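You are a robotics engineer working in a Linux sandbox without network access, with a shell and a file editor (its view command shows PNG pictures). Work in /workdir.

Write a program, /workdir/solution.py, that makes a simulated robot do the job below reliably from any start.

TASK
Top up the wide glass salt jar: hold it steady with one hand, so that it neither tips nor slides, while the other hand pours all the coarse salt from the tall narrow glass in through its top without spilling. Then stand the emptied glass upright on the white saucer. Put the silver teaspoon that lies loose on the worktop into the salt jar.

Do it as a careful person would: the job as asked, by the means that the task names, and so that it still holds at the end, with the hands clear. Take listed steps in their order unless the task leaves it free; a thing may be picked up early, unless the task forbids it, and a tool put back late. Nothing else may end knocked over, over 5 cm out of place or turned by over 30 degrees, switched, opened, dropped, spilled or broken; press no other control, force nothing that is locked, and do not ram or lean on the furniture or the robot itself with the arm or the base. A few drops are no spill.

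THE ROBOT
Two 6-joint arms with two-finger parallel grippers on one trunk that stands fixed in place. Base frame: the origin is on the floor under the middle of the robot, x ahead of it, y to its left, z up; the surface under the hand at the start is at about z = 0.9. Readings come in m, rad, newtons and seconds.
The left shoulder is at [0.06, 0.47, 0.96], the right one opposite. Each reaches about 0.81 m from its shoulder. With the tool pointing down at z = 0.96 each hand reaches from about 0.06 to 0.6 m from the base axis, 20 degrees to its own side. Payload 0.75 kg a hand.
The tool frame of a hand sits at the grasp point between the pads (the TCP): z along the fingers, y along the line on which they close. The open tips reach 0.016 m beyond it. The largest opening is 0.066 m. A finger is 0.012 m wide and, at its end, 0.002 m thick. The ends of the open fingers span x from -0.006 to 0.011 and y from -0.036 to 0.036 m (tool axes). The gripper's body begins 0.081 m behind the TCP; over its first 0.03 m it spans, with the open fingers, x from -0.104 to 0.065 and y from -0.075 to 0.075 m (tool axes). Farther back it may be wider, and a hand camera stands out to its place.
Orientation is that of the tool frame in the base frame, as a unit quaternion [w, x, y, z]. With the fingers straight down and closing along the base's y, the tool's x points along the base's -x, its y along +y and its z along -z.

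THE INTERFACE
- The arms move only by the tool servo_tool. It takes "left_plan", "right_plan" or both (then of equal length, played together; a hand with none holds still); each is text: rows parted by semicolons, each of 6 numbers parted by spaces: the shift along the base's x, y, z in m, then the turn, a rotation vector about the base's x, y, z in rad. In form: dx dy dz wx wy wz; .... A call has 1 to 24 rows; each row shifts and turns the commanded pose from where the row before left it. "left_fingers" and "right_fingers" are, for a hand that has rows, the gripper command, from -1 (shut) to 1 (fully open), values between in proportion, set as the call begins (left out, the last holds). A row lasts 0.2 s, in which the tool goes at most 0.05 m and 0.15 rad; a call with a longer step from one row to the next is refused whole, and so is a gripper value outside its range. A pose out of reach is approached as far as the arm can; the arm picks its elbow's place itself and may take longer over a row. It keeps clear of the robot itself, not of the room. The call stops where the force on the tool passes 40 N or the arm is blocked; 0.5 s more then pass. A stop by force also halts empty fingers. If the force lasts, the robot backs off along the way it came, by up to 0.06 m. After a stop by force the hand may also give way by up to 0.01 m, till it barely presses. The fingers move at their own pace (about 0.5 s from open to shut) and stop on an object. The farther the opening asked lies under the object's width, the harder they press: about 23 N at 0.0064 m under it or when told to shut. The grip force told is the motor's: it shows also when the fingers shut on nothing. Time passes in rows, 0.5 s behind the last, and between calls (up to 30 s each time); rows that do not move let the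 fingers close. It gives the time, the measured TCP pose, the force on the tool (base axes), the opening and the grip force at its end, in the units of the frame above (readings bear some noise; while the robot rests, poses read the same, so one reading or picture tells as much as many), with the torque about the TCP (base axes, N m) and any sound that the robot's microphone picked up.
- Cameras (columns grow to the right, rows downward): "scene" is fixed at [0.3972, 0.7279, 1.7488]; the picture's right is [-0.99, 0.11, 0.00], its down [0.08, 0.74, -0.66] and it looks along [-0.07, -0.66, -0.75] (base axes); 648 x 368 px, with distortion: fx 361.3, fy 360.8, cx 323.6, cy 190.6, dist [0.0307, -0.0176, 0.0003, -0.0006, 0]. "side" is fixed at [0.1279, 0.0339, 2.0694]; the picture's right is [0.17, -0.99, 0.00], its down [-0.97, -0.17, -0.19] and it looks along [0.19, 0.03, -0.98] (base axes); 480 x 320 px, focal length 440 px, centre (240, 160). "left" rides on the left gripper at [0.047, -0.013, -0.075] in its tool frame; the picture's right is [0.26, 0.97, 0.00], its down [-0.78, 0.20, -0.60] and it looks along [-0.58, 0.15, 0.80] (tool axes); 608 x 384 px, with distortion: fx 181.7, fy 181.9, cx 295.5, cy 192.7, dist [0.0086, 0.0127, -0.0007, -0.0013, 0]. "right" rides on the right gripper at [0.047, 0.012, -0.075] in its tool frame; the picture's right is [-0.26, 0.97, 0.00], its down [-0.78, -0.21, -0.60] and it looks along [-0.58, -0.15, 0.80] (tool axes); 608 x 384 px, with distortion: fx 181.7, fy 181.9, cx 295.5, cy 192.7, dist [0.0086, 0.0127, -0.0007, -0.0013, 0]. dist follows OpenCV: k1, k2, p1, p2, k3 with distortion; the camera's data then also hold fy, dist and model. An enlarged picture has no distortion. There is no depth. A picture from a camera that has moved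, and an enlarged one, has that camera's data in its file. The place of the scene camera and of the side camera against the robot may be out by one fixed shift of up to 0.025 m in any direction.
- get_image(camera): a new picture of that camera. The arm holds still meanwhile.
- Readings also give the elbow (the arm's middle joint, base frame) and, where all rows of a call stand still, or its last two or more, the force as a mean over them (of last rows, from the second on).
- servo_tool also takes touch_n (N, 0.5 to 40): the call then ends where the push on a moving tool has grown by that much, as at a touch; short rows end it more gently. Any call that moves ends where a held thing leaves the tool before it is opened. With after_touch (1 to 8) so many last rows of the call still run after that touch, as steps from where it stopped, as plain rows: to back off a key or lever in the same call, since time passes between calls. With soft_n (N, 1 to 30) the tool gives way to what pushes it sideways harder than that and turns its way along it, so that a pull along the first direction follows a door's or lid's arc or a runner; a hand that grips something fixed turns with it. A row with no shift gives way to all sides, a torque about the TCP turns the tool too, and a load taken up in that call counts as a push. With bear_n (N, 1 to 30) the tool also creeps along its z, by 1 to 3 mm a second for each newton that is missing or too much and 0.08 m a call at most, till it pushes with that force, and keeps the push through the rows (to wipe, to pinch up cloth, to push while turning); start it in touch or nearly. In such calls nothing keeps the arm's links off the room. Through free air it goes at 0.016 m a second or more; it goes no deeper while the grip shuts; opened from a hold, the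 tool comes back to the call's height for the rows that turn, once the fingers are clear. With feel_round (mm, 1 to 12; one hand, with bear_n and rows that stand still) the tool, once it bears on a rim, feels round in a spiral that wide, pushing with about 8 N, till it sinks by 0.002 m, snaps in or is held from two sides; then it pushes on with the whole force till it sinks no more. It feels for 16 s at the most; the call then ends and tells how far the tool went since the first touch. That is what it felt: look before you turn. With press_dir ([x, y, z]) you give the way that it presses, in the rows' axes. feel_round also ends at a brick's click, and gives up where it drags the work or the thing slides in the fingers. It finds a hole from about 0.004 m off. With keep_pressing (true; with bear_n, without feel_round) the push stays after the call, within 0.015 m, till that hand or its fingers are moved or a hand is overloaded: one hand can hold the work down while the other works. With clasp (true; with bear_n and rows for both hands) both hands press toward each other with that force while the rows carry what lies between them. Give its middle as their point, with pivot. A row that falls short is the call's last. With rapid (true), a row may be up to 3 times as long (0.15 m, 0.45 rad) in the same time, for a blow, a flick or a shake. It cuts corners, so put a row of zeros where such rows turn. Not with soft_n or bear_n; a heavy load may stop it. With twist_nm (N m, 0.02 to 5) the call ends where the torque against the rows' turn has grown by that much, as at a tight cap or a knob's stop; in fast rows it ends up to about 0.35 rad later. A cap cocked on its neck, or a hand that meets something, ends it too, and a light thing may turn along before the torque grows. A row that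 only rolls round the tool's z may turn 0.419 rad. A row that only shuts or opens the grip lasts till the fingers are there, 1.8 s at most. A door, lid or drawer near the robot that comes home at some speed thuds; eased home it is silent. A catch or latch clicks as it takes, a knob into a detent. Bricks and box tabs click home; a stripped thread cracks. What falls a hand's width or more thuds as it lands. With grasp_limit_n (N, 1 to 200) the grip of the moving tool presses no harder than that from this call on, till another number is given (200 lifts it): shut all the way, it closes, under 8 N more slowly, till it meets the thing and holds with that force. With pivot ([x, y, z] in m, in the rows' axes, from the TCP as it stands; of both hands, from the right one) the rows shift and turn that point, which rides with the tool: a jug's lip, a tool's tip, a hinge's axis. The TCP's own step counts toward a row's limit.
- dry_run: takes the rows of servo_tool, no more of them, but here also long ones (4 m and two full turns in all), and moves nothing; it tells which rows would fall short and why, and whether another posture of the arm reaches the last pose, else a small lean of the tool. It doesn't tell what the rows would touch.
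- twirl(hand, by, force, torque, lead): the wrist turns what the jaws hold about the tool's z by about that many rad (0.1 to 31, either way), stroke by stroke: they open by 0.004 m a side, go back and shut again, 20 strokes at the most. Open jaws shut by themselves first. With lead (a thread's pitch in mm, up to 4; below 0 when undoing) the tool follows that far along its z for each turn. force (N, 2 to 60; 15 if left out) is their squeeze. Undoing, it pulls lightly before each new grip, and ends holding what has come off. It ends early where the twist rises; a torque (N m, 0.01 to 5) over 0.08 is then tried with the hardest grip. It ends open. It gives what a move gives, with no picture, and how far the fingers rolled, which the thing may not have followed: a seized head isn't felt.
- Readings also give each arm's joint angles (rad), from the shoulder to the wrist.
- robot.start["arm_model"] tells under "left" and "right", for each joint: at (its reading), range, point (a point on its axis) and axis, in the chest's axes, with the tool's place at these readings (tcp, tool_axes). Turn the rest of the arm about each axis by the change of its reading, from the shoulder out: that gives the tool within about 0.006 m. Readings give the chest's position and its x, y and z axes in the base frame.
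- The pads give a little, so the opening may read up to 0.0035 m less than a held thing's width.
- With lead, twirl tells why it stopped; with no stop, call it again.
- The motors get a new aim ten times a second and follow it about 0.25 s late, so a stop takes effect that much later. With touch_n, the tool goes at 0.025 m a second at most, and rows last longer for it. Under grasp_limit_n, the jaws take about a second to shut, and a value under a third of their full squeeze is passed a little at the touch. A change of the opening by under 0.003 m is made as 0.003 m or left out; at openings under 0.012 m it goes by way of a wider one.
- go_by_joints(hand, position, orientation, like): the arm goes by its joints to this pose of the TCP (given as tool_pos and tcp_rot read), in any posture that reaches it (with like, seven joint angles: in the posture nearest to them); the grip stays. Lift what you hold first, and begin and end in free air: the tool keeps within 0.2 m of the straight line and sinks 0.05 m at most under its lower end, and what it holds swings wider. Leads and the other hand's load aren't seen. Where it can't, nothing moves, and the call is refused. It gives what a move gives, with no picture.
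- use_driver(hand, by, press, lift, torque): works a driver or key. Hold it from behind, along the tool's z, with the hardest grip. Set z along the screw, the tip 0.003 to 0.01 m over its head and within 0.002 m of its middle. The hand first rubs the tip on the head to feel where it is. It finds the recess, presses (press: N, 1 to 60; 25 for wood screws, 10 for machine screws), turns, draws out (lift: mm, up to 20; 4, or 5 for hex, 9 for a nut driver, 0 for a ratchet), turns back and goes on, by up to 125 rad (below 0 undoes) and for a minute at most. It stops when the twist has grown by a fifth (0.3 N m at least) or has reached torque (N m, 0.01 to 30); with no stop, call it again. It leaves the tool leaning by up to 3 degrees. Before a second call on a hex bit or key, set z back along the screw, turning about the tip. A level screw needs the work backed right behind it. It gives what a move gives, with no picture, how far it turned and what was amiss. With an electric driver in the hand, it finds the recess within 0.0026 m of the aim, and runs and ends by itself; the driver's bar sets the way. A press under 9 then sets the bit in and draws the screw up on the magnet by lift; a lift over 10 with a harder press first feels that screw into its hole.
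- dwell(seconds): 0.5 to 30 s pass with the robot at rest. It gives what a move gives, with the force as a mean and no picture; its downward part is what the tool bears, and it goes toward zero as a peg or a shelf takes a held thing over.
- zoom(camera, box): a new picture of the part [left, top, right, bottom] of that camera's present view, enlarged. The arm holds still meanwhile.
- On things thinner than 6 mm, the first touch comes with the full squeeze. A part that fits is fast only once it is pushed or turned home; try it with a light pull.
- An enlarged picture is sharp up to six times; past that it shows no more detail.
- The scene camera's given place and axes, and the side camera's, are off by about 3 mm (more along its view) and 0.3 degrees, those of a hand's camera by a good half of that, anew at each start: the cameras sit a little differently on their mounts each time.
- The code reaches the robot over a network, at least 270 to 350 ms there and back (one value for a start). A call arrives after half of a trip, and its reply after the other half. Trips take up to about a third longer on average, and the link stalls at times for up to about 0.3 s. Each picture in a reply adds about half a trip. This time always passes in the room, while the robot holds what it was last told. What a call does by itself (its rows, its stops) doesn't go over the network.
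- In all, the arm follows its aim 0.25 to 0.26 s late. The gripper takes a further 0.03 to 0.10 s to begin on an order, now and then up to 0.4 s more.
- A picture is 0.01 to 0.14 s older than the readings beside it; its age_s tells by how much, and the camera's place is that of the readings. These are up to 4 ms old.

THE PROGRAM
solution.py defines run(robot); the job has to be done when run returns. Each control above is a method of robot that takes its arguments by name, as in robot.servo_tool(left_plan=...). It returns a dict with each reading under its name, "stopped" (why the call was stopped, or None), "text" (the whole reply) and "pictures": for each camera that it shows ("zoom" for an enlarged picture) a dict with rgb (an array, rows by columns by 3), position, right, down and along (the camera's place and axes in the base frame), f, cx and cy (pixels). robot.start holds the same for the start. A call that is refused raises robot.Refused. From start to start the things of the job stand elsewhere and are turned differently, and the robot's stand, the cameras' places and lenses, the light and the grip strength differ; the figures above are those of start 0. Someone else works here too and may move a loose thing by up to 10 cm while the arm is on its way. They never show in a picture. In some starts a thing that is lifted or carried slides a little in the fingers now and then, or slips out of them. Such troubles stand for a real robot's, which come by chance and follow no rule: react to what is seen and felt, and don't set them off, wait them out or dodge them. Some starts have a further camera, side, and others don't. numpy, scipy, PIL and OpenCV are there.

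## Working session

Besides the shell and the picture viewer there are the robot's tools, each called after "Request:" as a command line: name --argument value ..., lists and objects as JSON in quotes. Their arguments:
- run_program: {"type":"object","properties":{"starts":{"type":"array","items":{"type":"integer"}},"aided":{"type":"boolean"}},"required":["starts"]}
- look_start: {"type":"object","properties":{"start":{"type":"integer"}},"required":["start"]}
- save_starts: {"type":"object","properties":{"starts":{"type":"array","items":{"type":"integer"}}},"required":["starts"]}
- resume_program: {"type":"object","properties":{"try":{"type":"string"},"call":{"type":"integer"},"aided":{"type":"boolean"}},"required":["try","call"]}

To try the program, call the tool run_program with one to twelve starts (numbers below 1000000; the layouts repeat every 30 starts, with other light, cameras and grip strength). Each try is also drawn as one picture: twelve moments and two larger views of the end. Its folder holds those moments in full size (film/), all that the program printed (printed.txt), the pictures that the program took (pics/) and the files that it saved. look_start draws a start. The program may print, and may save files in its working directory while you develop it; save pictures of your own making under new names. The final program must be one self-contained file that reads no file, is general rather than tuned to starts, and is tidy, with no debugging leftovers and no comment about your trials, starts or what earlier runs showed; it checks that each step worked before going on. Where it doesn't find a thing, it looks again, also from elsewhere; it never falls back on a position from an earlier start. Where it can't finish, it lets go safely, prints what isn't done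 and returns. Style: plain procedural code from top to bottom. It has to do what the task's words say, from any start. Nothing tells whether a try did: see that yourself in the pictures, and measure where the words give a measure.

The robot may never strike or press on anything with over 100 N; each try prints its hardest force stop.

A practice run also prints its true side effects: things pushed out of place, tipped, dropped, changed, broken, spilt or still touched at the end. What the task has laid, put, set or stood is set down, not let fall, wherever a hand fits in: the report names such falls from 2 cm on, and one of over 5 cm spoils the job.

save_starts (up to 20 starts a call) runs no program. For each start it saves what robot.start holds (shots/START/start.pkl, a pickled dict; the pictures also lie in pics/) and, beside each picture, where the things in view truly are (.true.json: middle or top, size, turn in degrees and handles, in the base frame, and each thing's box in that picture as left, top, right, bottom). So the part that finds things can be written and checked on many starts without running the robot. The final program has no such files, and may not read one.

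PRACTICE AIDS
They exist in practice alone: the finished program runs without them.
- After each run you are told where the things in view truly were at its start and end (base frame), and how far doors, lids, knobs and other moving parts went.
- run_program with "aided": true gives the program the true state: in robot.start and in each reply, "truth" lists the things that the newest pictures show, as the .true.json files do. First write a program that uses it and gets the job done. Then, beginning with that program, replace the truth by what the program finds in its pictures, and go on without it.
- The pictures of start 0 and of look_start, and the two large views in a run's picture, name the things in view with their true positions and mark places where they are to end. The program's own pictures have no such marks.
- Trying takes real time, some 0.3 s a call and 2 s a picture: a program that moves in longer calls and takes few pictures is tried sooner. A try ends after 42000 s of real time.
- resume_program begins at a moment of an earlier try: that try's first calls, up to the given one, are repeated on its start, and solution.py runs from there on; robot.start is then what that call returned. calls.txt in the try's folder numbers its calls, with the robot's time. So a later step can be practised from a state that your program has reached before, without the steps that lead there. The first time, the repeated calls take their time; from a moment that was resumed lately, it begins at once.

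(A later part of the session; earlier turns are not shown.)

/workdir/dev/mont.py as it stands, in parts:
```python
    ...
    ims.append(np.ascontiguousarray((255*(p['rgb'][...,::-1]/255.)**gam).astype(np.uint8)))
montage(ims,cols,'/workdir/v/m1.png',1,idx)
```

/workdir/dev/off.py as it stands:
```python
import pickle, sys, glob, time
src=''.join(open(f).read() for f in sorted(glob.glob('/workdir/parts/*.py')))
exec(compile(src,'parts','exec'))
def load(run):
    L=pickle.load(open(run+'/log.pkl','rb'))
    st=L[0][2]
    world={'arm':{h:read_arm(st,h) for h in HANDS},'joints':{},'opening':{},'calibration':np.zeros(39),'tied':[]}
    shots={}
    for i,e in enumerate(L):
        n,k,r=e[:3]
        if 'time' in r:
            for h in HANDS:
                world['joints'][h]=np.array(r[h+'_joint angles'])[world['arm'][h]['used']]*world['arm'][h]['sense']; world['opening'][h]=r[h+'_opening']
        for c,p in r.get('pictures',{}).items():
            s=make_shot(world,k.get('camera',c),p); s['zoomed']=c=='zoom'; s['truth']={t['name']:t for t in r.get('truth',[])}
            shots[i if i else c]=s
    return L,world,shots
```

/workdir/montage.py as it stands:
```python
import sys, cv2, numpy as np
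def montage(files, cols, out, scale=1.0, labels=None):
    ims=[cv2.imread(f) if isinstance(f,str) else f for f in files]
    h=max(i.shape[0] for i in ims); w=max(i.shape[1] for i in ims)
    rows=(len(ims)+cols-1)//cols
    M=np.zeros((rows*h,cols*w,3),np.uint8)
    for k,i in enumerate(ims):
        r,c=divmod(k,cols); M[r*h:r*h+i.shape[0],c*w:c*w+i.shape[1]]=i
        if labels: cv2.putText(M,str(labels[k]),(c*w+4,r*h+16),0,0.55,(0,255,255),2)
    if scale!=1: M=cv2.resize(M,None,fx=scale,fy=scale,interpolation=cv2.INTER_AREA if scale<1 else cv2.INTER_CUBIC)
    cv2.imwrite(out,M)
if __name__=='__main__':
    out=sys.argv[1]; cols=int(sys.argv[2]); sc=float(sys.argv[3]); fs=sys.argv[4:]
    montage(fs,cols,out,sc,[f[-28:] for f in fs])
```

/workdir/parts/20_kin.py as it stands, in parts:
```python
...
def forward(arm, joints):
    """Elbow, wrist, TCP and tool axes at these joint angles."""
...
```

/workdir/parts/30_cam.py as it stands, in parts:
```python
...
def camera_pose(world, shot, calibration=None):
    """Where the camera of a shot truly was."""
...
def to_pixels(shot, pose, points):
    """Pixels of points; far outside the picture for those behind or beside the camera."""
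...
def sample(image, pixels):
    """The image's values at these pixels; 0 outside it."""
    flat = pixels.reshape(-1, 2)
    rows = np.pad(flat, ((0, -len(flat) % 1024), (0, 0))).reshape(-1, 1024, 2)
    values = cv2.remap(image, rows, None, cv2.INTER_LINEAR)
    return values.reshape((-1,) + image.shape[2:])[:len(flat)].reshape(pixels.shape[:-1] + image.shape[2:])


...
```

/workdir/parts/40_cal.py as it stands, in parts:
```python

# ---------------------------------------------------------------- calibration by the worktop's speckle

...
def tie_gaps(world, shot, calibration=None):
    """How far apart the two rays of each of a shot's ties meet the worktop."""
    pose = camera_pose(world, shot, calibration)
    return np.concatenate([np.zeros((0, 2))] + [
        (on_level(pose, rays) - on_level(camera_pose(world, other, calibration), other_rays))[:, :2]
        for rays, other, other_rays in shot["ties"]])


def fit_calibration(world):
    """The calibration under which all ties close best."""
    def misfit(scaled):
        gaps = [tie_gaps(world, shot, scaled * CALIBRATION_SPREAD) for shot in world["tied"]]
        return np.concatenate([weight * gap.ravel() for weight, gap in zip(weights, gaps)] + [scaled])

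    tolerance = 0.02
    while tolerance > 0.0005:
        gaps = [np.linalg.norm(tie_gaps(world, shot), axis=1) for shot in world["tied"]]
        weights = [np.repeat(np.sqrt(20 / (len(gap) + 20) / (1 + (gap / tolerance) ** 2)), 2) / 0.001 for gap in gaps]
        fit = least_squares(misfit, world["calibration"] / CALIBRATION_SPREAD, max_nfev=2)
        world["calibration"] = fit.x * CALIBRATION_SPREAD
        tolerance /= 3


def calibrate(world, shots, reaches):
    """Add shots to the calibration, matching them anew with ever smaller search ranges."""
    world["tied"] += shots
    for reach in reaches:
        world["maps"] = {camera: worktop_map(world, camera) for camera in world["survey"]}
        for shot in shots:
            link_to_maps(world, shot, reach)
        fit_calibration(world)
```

```bash
cd /workdir; python3 - <<'E'
s=open('parts/40_cal.py').read()
a=s.index('def fit_calibration'); b=s.index('def calibrate')
s=s[:a]+'''def fit_calibration(world):
    """The calibration under which all ties close best (reweighted Gauss-Newton steps)."""
    count = len(CALIBRATION_SPREAD)
    for tolerance in (0.02, 0.006, 0.002, 0.001):
        now = world["calibration"]
        normal, slope = np.eye(count), now / CALIBRATION_SPREAD
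        for shot in world["tied"]:
            gaps = tie_gaps(world, shot)
            weight = 20 / (len(gaps) + 20) / (1 + (gaps**2).sum(1) / tolerance**2) / 0.001**2
            change = np.array([(tie_gaps(world, shot, now + 0.01 * step) - gaps).ravel() / 0.01
                               for step in np.diag(CALIBRATION_SPREAD)])
            normal += (change * np.repeat(weight, 2)) @ change.T
            slope += (change * np.repeat(weight, 2)) @ gaps.ravel()
        world["calibration"] = now - np.linalg.solve(normal, slope) * CALIBRATION_SPREAD


'''+s[b:]
open('parts/40_cal.py','w').write(s)
E
python3 dev/t4.py runs/005_start6 1,2,3,4,5,6 side,scene 13 | head -8;  python3 dev/t4.py runs/004_start0 1,2,3,8,9,10 side,scene 40
cat > dev/t5.py <<'E'
from off import *
from montage import montage
L,world,shots=load('runs/005_start6'); world['calibration']=pickle.load(open('runs/005_start6/cal.pkl','rb'))
ims=[]
for i,plane in [(34,'yz'),(36,'yz'),(41,'yz'),(44,'xz'),(46,'xz'),(51,'xz')]:
    s=shots[i]; _,_,p,R=forward(world['arm']['right'],s['joints']['right']+world['calibration'][OFFSETS['right']])
    a=np.arange(-0.12,0.12,0.0004); z=np.arange(-0.22,0.03,0.0004)
    A,Z=np.meshgrid(a,z,indexing='ij')
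    P=p+A[...,None]*R[:,0 if plane=='xz' else 1]+Z[...,None]*R[:,2]
    im=sample(s['rgb'],to_pixels(s,camera_pose(world,s),P))
    im=np.ascontiguousarray((255*np.clip(im[...,::-1]/160.,0,1)**0.7).astype(np.uint8))
    ov=im.copy()
    for v in np.arange(-0.12,0.121,0.02):
        r=int(round((v+0.12)/0.0004)); cv2.line(ov,(0,r),(999,r),(0,255,255) if abs(v)<1e-6 else (255,100,0),1); cv2.putText(im,'%d'%round(v*1000),(2,r+4),0,0.4,(0,0,255),1)
    for v in np.arange(-0.22,0.03,0.02):
        r=int(round((v+0.22)/0.0004)); cv2.line(ov,(r,0),(r,999),(0,255,255) if abs(v)<1e-6 else (255,100,0),1); cv2.putText(im,'%d'%round(v*1000),(r-10,590),0,0.4,(0,0,255),1)
    ims.append(cv2.addWeighted(im,0.7,ov,0.3,0)); print(plane,R.T@(camera_pose(world,s)[0]-p))
montage(ims,3,'v/m1.png')
E
PYTHONPATH=/workdir python3 dev/t5.py
```

```text
0.4453752040863037
9.19457721710205
left [ 0.64  0.56 -0.18 -0.13  2.56  3.04]
right [ 0.23 -0.69  0.63  1.01 -0.73  0.69]
left [ 0.72 -1.62 -5.05] [-0.09  0.03  0.02]
right [ 0.52 -0.66  1.28] [-0.05 -0.04  0.01]
scene [-5.07  2.53  4.79] [-0.29 -0.3   0.43]
side [ 3.96 -1.43 -3.01] [ 0.16 -0.22  0.46]
0.4876883029937744
21.04832148551941
left [ 0.14 -0.04 -0.05 -1.29 -1.36 -3.78]
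right [-0.88  0.14  0.08  1.78 -0.4  -1.05]
left [0.78 0.5  0.66] [ 0.    0.1  -0.03]
right [ 0.94  0.45 -0.66] [ 0.07  0.05 -0.01]
scene [ 0.71 -0.87  2.42] [ 0.12 -0.17 -0.46]
side [-0.52  1.29 -0.57] [ 0.22  0.11 -0.31]
[ 1.64  3.8  16.65]
right [124, 136] median [-0.46 -0.19] mad 0.5185901191468657
left [136, 97] median [ 0.12 -0.22] mad 0.31791271683114153
left [136, 96] median [ 0.12 -0.29] mad 0.369981903014868
right [123, 134] median [-0.78 -0.14] mad 0.8143483175951209
left [133, 110] median [-0.11  0.05] mad 0.18417788745944846
right [123, 142] median [0.11 0.32] mad 0.5439706161692716
left [120, 110] median [ 0.25 -0.18] mad 0.3777676863233253
right [124, 121] median [0.22 0.1 ] mad 0.29076765052569753
left [129, 104] median [-0.27  0.08] mad 0.32670046377364853
right [122, 138] median [0.11 0.22] mad 0.4421072888114585
left [132, 111] median [0.06 0.01] mad 0.21053145023297945
right [72, 69] median [ 0.1  -0.02] mad 0.20113547910323942
left [121, 88] median [-0.3  -0.13] mad 0.36324734541497794
right [122, 115] median [0.06 0.1 ] mad 0.2415749336810624
left [124, 106] median [-0.17 -0.25] mad 0.3133050244733376
right [139, 116] median [ 0.38 -0.01] mad 0.4410128013702517
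left [116, 116] median [ 0.26 -0.12] mad 0.4401646012662634
right [102, 111] median [0.82 0.55] mad 1.0197995272700435
left [124, 117] median [ 0.02 -0.21] mad 0.31144357311309034
right [121, 102] median [0.22 0.08] mad 0.42944837278515613
left [131, 125] median [-0.03 -0.  ] mad 0.28060128924178285
right [118, 104] median [-0.26  0.15] mad 0.387195585093785
left [139, 123] median [-0.06 -0.33] mad 0.44325235775279426
right [127, 117] median [0.05 0.11] mad 0.4889449089799002
left [120, 116] median [0.19 0.11] mad 0.4276458122429857
right [100, 96] median [-0.18 -0.13] mad 0.5746278257647492
left [123, 121] median [-0.04  0.07] mad 0.2754153400742459
right [117, 102] median [-0.28 -0.19] mad 0.5582791776947708
left [145, 122] median [-0.53  0.17] mad 0.6296956496465426
right [137, 133] median [0.21 0.13] mad 0.29780020015076497
left [129, 129] median [ 0.22 -0.16] mad 0.3489347851600085
right [121, 127] median [ 0.08 -0.24] mad 0.2679828495560906
left [132, 130] median [0.04 0.24] mad 0.48429138924146836
right [119, 130] median [-0.07 -0.17] mad 0.3600771229627825
left [130, 105] median [-0.21  0.  ] mad 0.2793402250418269
right [128, 122] median [0.18 0.41] mad 0.5221255119959038
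left [124, 102] median [ 0.12 -0.13] mad 0.23597515726298957
right [130, 118] median [-0.66 -0.29] mad 0.7130696438360693
scene [125] median [-0.01 -0.02] mad 0.07194828448187256
scene [123] median [-0.06  0.11] mad 0.1700767946005612
scene [115] median [-0.01  0.07] mad 0.1095136790388427Traceback (most recent call last):
  File "/workdir/dev/t5.py", line 1, in <module>
    from off import *
  File "/workdir/dev/off.py", line 3, in <module>
    exec(compile(src,'parts','exec'))
    ~~~~^^^^^^^^^^^^^^^^^^^^^^^^^^^^^
  File "parts", line 6, in <module>
ModuleNotFoundError: No module named 'cv2'
```

View /workdir/v/m1.png

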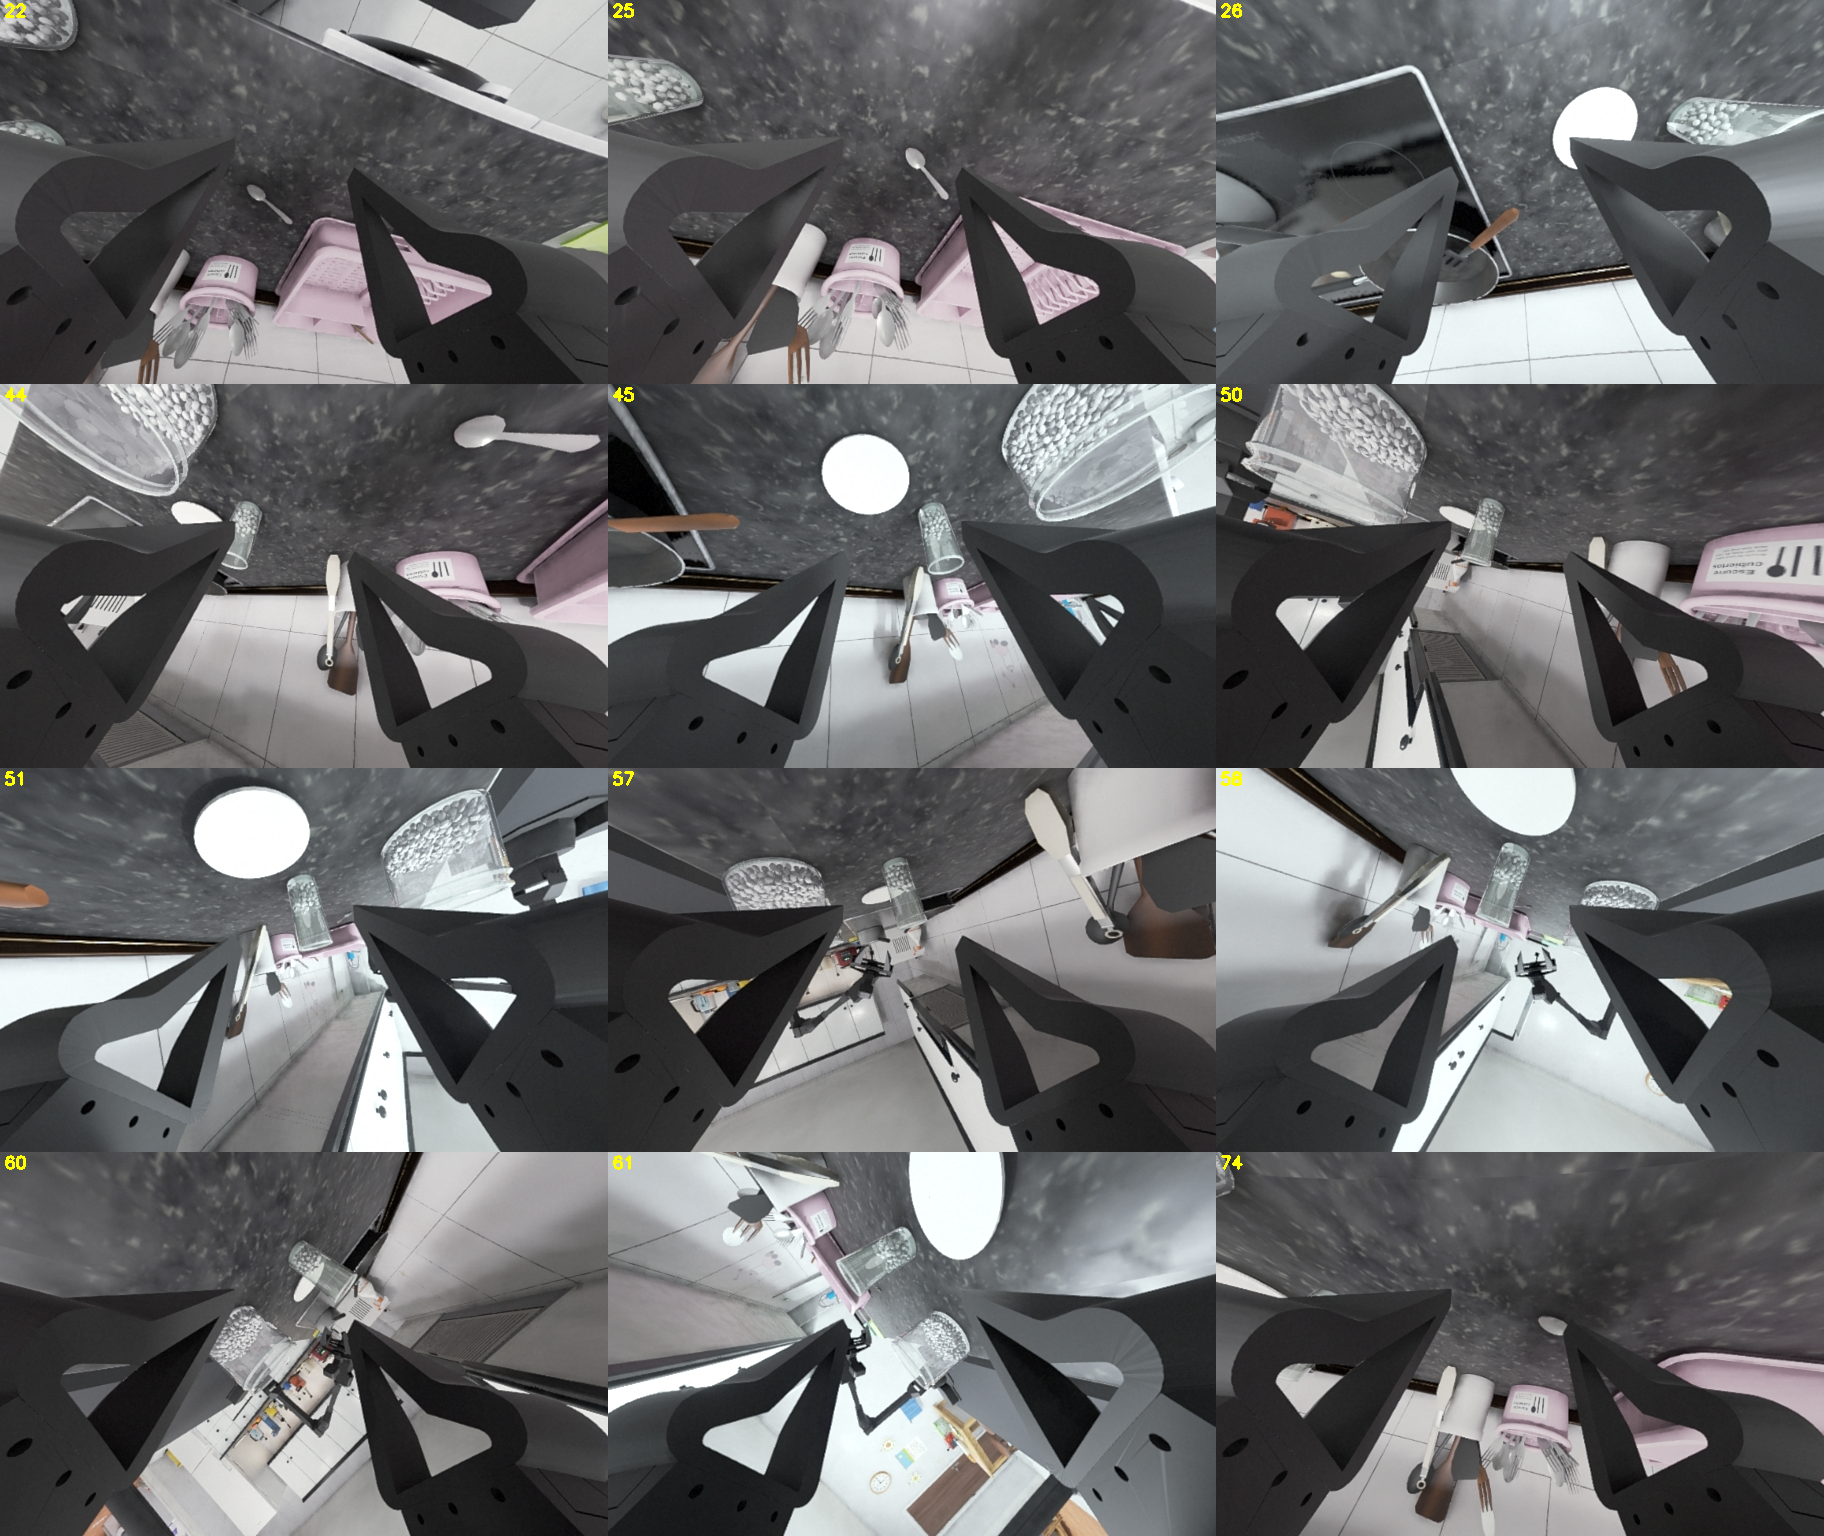

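```bash
cd /workdir; cp montage.py dev/; python3 dev/t5.py
```

```text
yz [-0.86754942  0.22810763 -0.15075656]
yz [-0.86754942  0.22810763 -0.15075656]
yz [-0.86854005  0.22899553 -0.15135091]
xz [ 0.22571299  0.8693358  -0.16368241]
xz [ 0.22571299  0.8693358  -0.16368241]
xz [0.2428008  0.83665313 0.27643918]
```

View /workdir/v/m1.png

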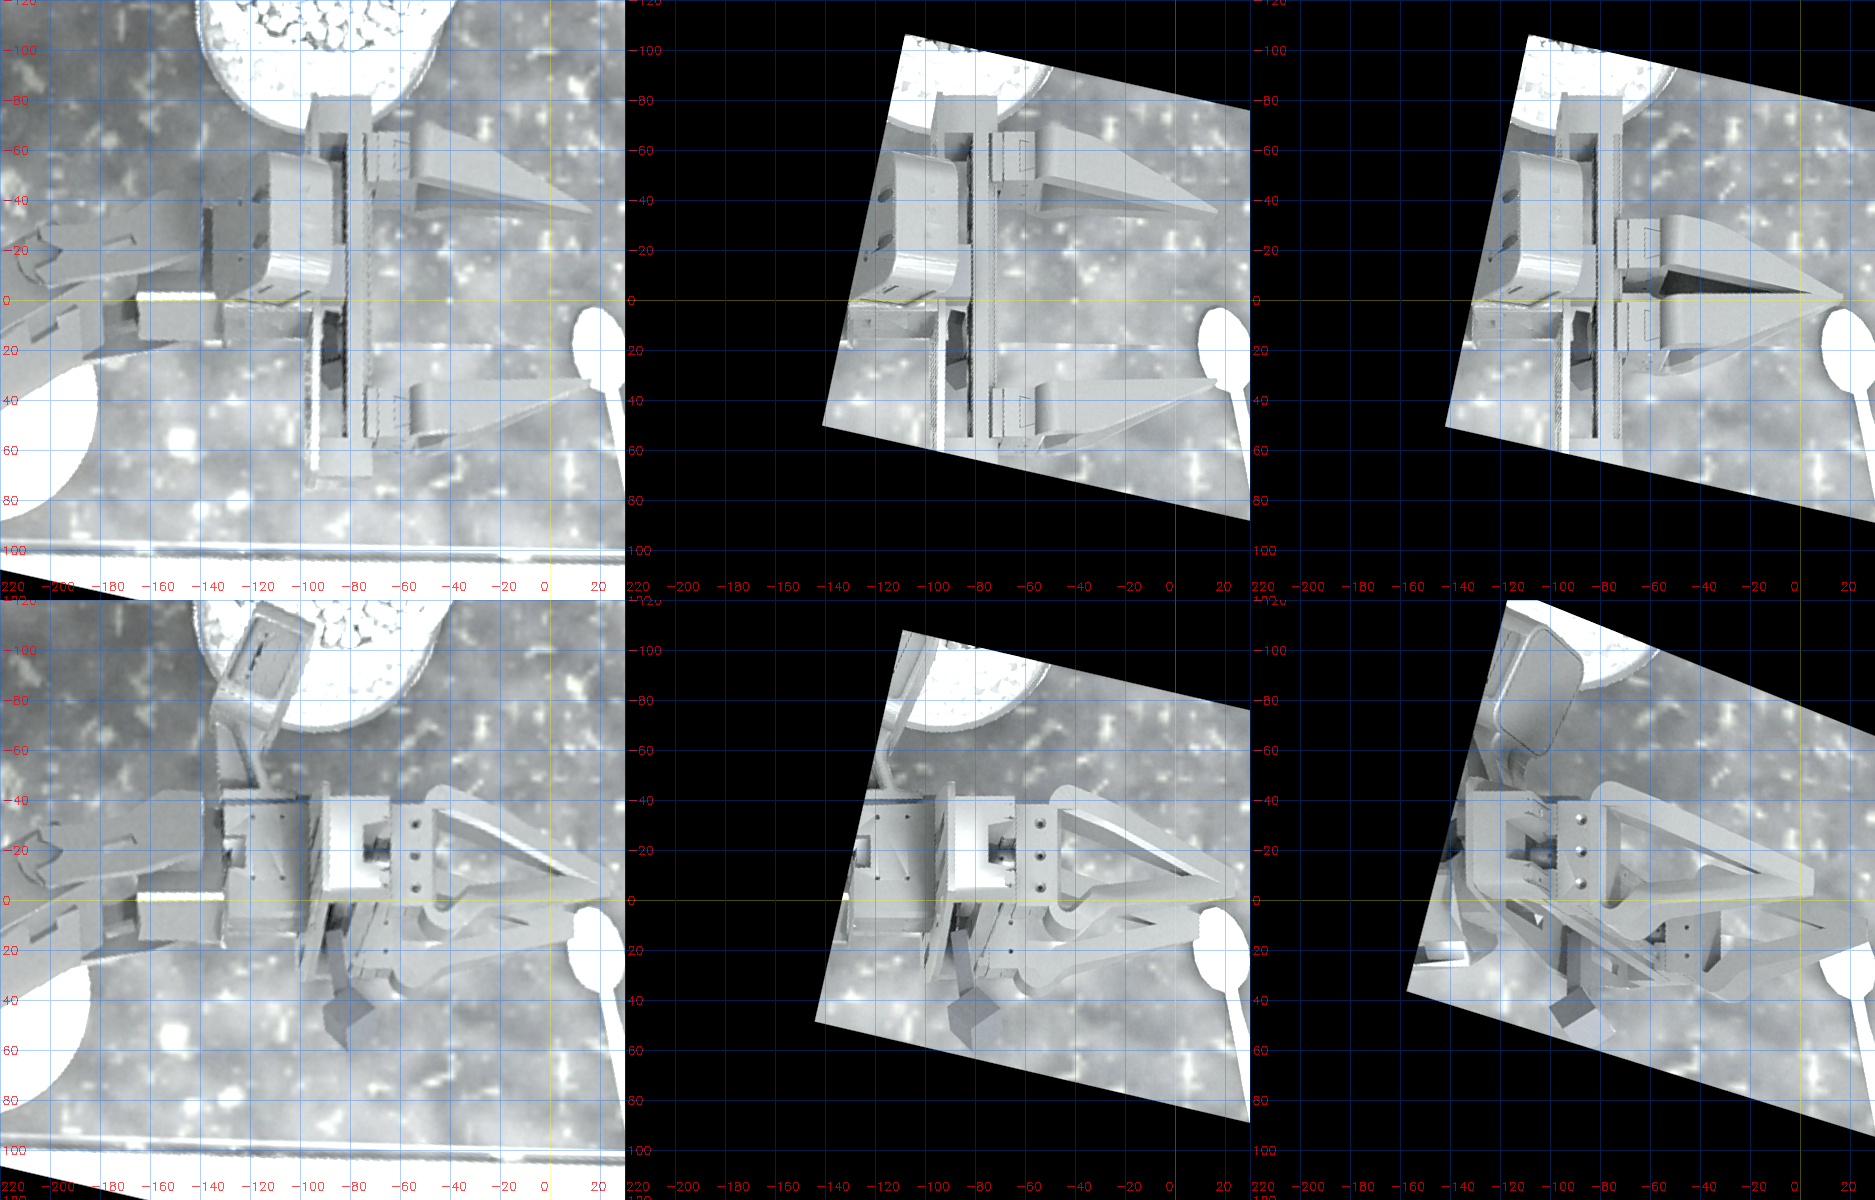

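```bash
cd /workdir; cat > dev/t6.py <<'E'
from off import *
import off
np.set_printoptions(precision=2,suppress=True,linewidth=200)
def open_view(world,shot):
    m=np.zeros(shot['light'].shape,np.float32); m[2:-2,2:-2]=1
    if shot['camera'] in HANDS: m[132:]=0
    return m
off.open_view=open_view
def grav(arm,q):
    def U(q):
        e,w,t,R=forward(arm,q)
        return 9.81*(0.8*e[2]*0.7+0.75*(e[2]+w[2])/2+0.7*(w+R@[-0.02,0,0.09])[2])
    return np.array([-(U(q+1e-4*np.eye(6)[i])-U(q))/1e-4 for i in range(6)])
orig=off.camera_pose
for run in ('runs/004_start0','runs/004_start13'):
    off.camera_pose=orig; off.CALIBRATION_SPREAD=off.CALIBRATION_SPREAD[:39]
    L,world,shots=load(run)
    world['survey']={c:[shots[i] for i in (1,2,3,8,9,10) if shots[i]['camera']==c] for c in ('side','scene')}
    hs=[s for i,s in shots.items() if s['camera'] in HANDS and not s['zoomed']]
    calibrate(world,hs+world['survey']['scene'],(44,10,4))
    prev={}
    for s in hs:
        h=s['camera']; q=s['joints'][h]; s['g']=grav(world['arm'][h],q); s['dir']=np.sign(np.round((q-prev.get(h,q))*30)); prev[h]=q
    base=world['calibration'].copy()
    for mode in ('none','flex','play','dir','all'):
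        def cp(world,shot,calibration=None):
            c=(world['calibration'] if calibration is None else calibration).copy()
            if shot['camera'] in HANDS:
                if mode in('flex','all'): c[OFFSETS[shot['camera']]]+=c[39:45]*shot['g']
                if mode in('play','all'): c[OFFSETS[shot['camera']]]+=c[45:51]*np.tanh(shot['g']/0.03)*[0,0,0,1,1,1]
                if mode in('dir','all'): c[OFFSETS[shot['camera']]]+=c[51:57]*shot['dir']
            return orig(world,shot,c)
        off.camera_pose=cp
        off.CALIBRATION_SPREAD=np.r_[off.CALIBRATION_SPREAD[:39],[0.005,0.005,0.005,0.02,0.02,0.02],[0.005]*12]
        world['calibration']=np.r_[base,np.zeros(18)]
        fit_calibration(world); c=world['calibration']
        print(run,mode,'mad',np.mean([np.median(np.linalg.norm(tie_gaps(world,s),axis=1)) for s in hs]).round(6)*1e3,'L',c[12:15]*1e3,'R',c[18:21]*1e3,'shift',c[36:39]*1e3,'\n     ',c[39:45]/DEG,c[45:51]/DEG,c[51:]/DEG, c[:12]/DEG)
E
python3 dev/t6.py
```

```text
runs/004_start0 none mad 0.414 L [0.78 0.5  0.66] R [ 0.94  0.45 -0.66] shift [ 1.64  3.8  16.65] 
      [0. 0. 0. 0. 0. 0.] [0. 0. 0. 0. 0. 0.] [0. 0. 0. 0. 0. 0.] [ 0.14 -0.04 -0.05 -1.29 -1.36 -3.78 -0.88  0.14  0.08  1.78 -0.4  -1.05]
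runs/004_start0 flex mad 0.389 L [0.47 0.33 1.07] R [ 0.56  0.6  -0.38] shift [ 1.22  3.84 16.28] 
      [0.   0.03 0.05 0.08 0.13 0.22] [0. 0. 0. 0. 0. 0.] [0. 0. 0. 0. 0. 0.] [ 0.11 -0.34 -0.02 -1.3  -1.45 -3.8  -0.86 -0.15  0.11  1.8  -0.48 -1.03]
runs/004_start0 play mad 0.41300000000000003 L [0.8  0.51 0.59] R [ 0.95  0.42 -0.67] shift [ 1.59  3.8  16.77] 
      [0. 0. 0. 0. 0. 0.] [ 0.    0.    0.   -0.01 -0.01  0.02] [0. 0. 0. 0. 0. 0.] [ 0.14 -0.04 -0.04 -1.29 -1.37 -3.78 -0.89  0.12  0.11  1.78 -0.41 -1.06]
runs/004_start0 dir mad 0.39399999999999996 L [0.83 0.46 0.87] R [ 0.96  0.49 -0.47] shift [ 1.97  3.78 16.3 ] 
      [0. 0. 0. 0. 0. 0.] [0. 0. 0. 0. 0. 0.] [ 0.    0.01 -0.01 -0.03 -0.01 -0.01] [ 0.14 -0.09  0.01 -1.3  -1.38 -3.78 -0.88  0.1   0.14  1.79 -0.42 -1.07]
runs/004_start0 all mad 0.37 L [0.62 0.29 1.18] R [ 0.68  0.64 -0.22] shift [ 1.61  3.75 16.11] 
      [0.   0.02 0.06 0.02 0.13 0.32] [ 0.    0.    0.    0.   -0.02 -0.02] [ 0.    0.01 -0.01 -0.03  0.   -0.01] [ 0.13 -0.29 -0.05 -1.31 -1.45 -3.78 -0.87 -0.1   0.08  1.8  -0.49 -1.07]
runs/004_start13 none mad 0.287 L [ 2.18 -2.02 -1.23] R [-0.37  3.    0.98] shift [ 5.09 -1.9  15.46] 
      [0. 0. 0. 0. 0. 0.] [0. 0. 0. 0. 0. 0.] [0. 0. 0. 0. 0. 0.] [ 0.68  0.18 -0.2  -0.04  0.7   1.1   1.04  0.34 -0.5  -1.48 -1.98 -0.21]
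runs/004_start13 flex mad 0.27999999999999997 L [ 1.99 -2.15 -0.92] R [-0.56  3.13  1.31] shift [ 4.79 -1.97 15.14] 
      [ 0.    0.02  0.04  0.08  0.06 -0.15] [0. 0. 0. 0. 0. 0.] [0. 0. 0. 0. 0. 0.] [ 0.66 -0.   -0.25 -0.05  0.66  1.09  1.05  0.14 -0.54 -1.46 -2.02 -0.21]
runs/004_start13 play mad 0.285 L [ 2.15 -1.99 -1.26] R [-0.4   2.96  0.95] shift [ 5.16 -1.9  15.47] 
      [0. 0. 0. 0. 0. 0.] [ 0.    0.    0.    0.01  0.01 -0.  ] [0. 0. 0. 0. 0. 0.] [ 0.67  0.19 -0.2  -0.03  0.7   1.09  1.05  0.34 -0.5  -1.48 -1.99 -0.2 ]
runs/004_start13 dir mad 0.289 L [ 2.17 -2.   -1.21] R [-0.4   2.98  1.03] shift [ 5.24 -1.9  15.49] 
      [0. 0. 0. 0. 0. 0.] [0. 0. 0. 0. 0. 0.] [-0.01 -0.01 -0.   -0.01 -0.   -0.01] [ 0.69  0.2  -0.23 -0.03  0.71  1.1   1.04  0.36 -0.53 -1.48 -1.98 -0.22]
runs/004_start13 all mad 0.27799999999999997 L [ 1.87 -2.11 -0.88] R [-0.7   3.1   1.38] shift [ 4.89 -2.04 15.13] 
      [0.   0.03 0.04 0.09 0.07 0.14] [ 0.    0.    0.    0.01  0.01 -0.01] [-0.   -0.01 -0.   -0.01 -0.   -0.01] [ 0.66 -0.04 -0.25 -0.05  0.66  1.08  1.05  0.1  -0.53 -1.46 -2.04 -0.2 ]
```

```bash
cd /workdir; cat > dev/t7.py <<'E'
from off import *
from montage import montage
ims=[]
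for run,i in (('runs/004_start0',50),('runs/004_start13',50),('runs/004_start0',51),('runs/004_start13',51),('runs/005_start6',11),('runs/005_start6',12)):
    L,world,shots=load(run); s=shots[i]; h=s['camera']
    im=cv2.resize(s['rgb'][110:260,190:400,::-1],None,fx=3,fy=3,interpolation=cv2.INTER_CUBIC)
    im=np.ascontiguousarray((255*(im/255.)**0.6).astype(np.uint8))
    _,_,p,R=forward(world['arm'][h],s['joints'][h])
    P=np.array([[x,y,z] for x in (-0.004,0.009) for y in (-0.034,0.034) for z in (0.016,)])
    for u in to_pixels(s,camera_pose(world,s),p+P@R.T): cv2.circle(im,tuple(((u-[190,110]+0.5)*3).astype(int).tolist()),2,(0,0,255),-1)
    ims.append(im); print(h,s['focal'],s['centre'],R.T@(s['place']-p))
montage(ims,3,'v/m1.png')
E
python3 dev/t7.py
```

```text
left [181.7 181.9] [295.  192.2] [ 0.04787556 -0.01213686 -0.07557146]
left [181.7 181.9] [295.  192.2] [ 0.04730136 -0.01294813 -0.0749177 ]
right [181.7 181.9] [295.  192.2] [ 0.04691196  0.01132557 -0.07569266]
right [181.7 181.9] [295.  192.2] [ 0.04810079  0.01327518 -0.07586957]
left [181.7 181.9] [295.  192.2] [ 0.04715472 -0.01241444 -0.07523627]
right [181.7 181.9] [295.  192.2] [ 0.046481    0.01175914 -0.07533282]
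```

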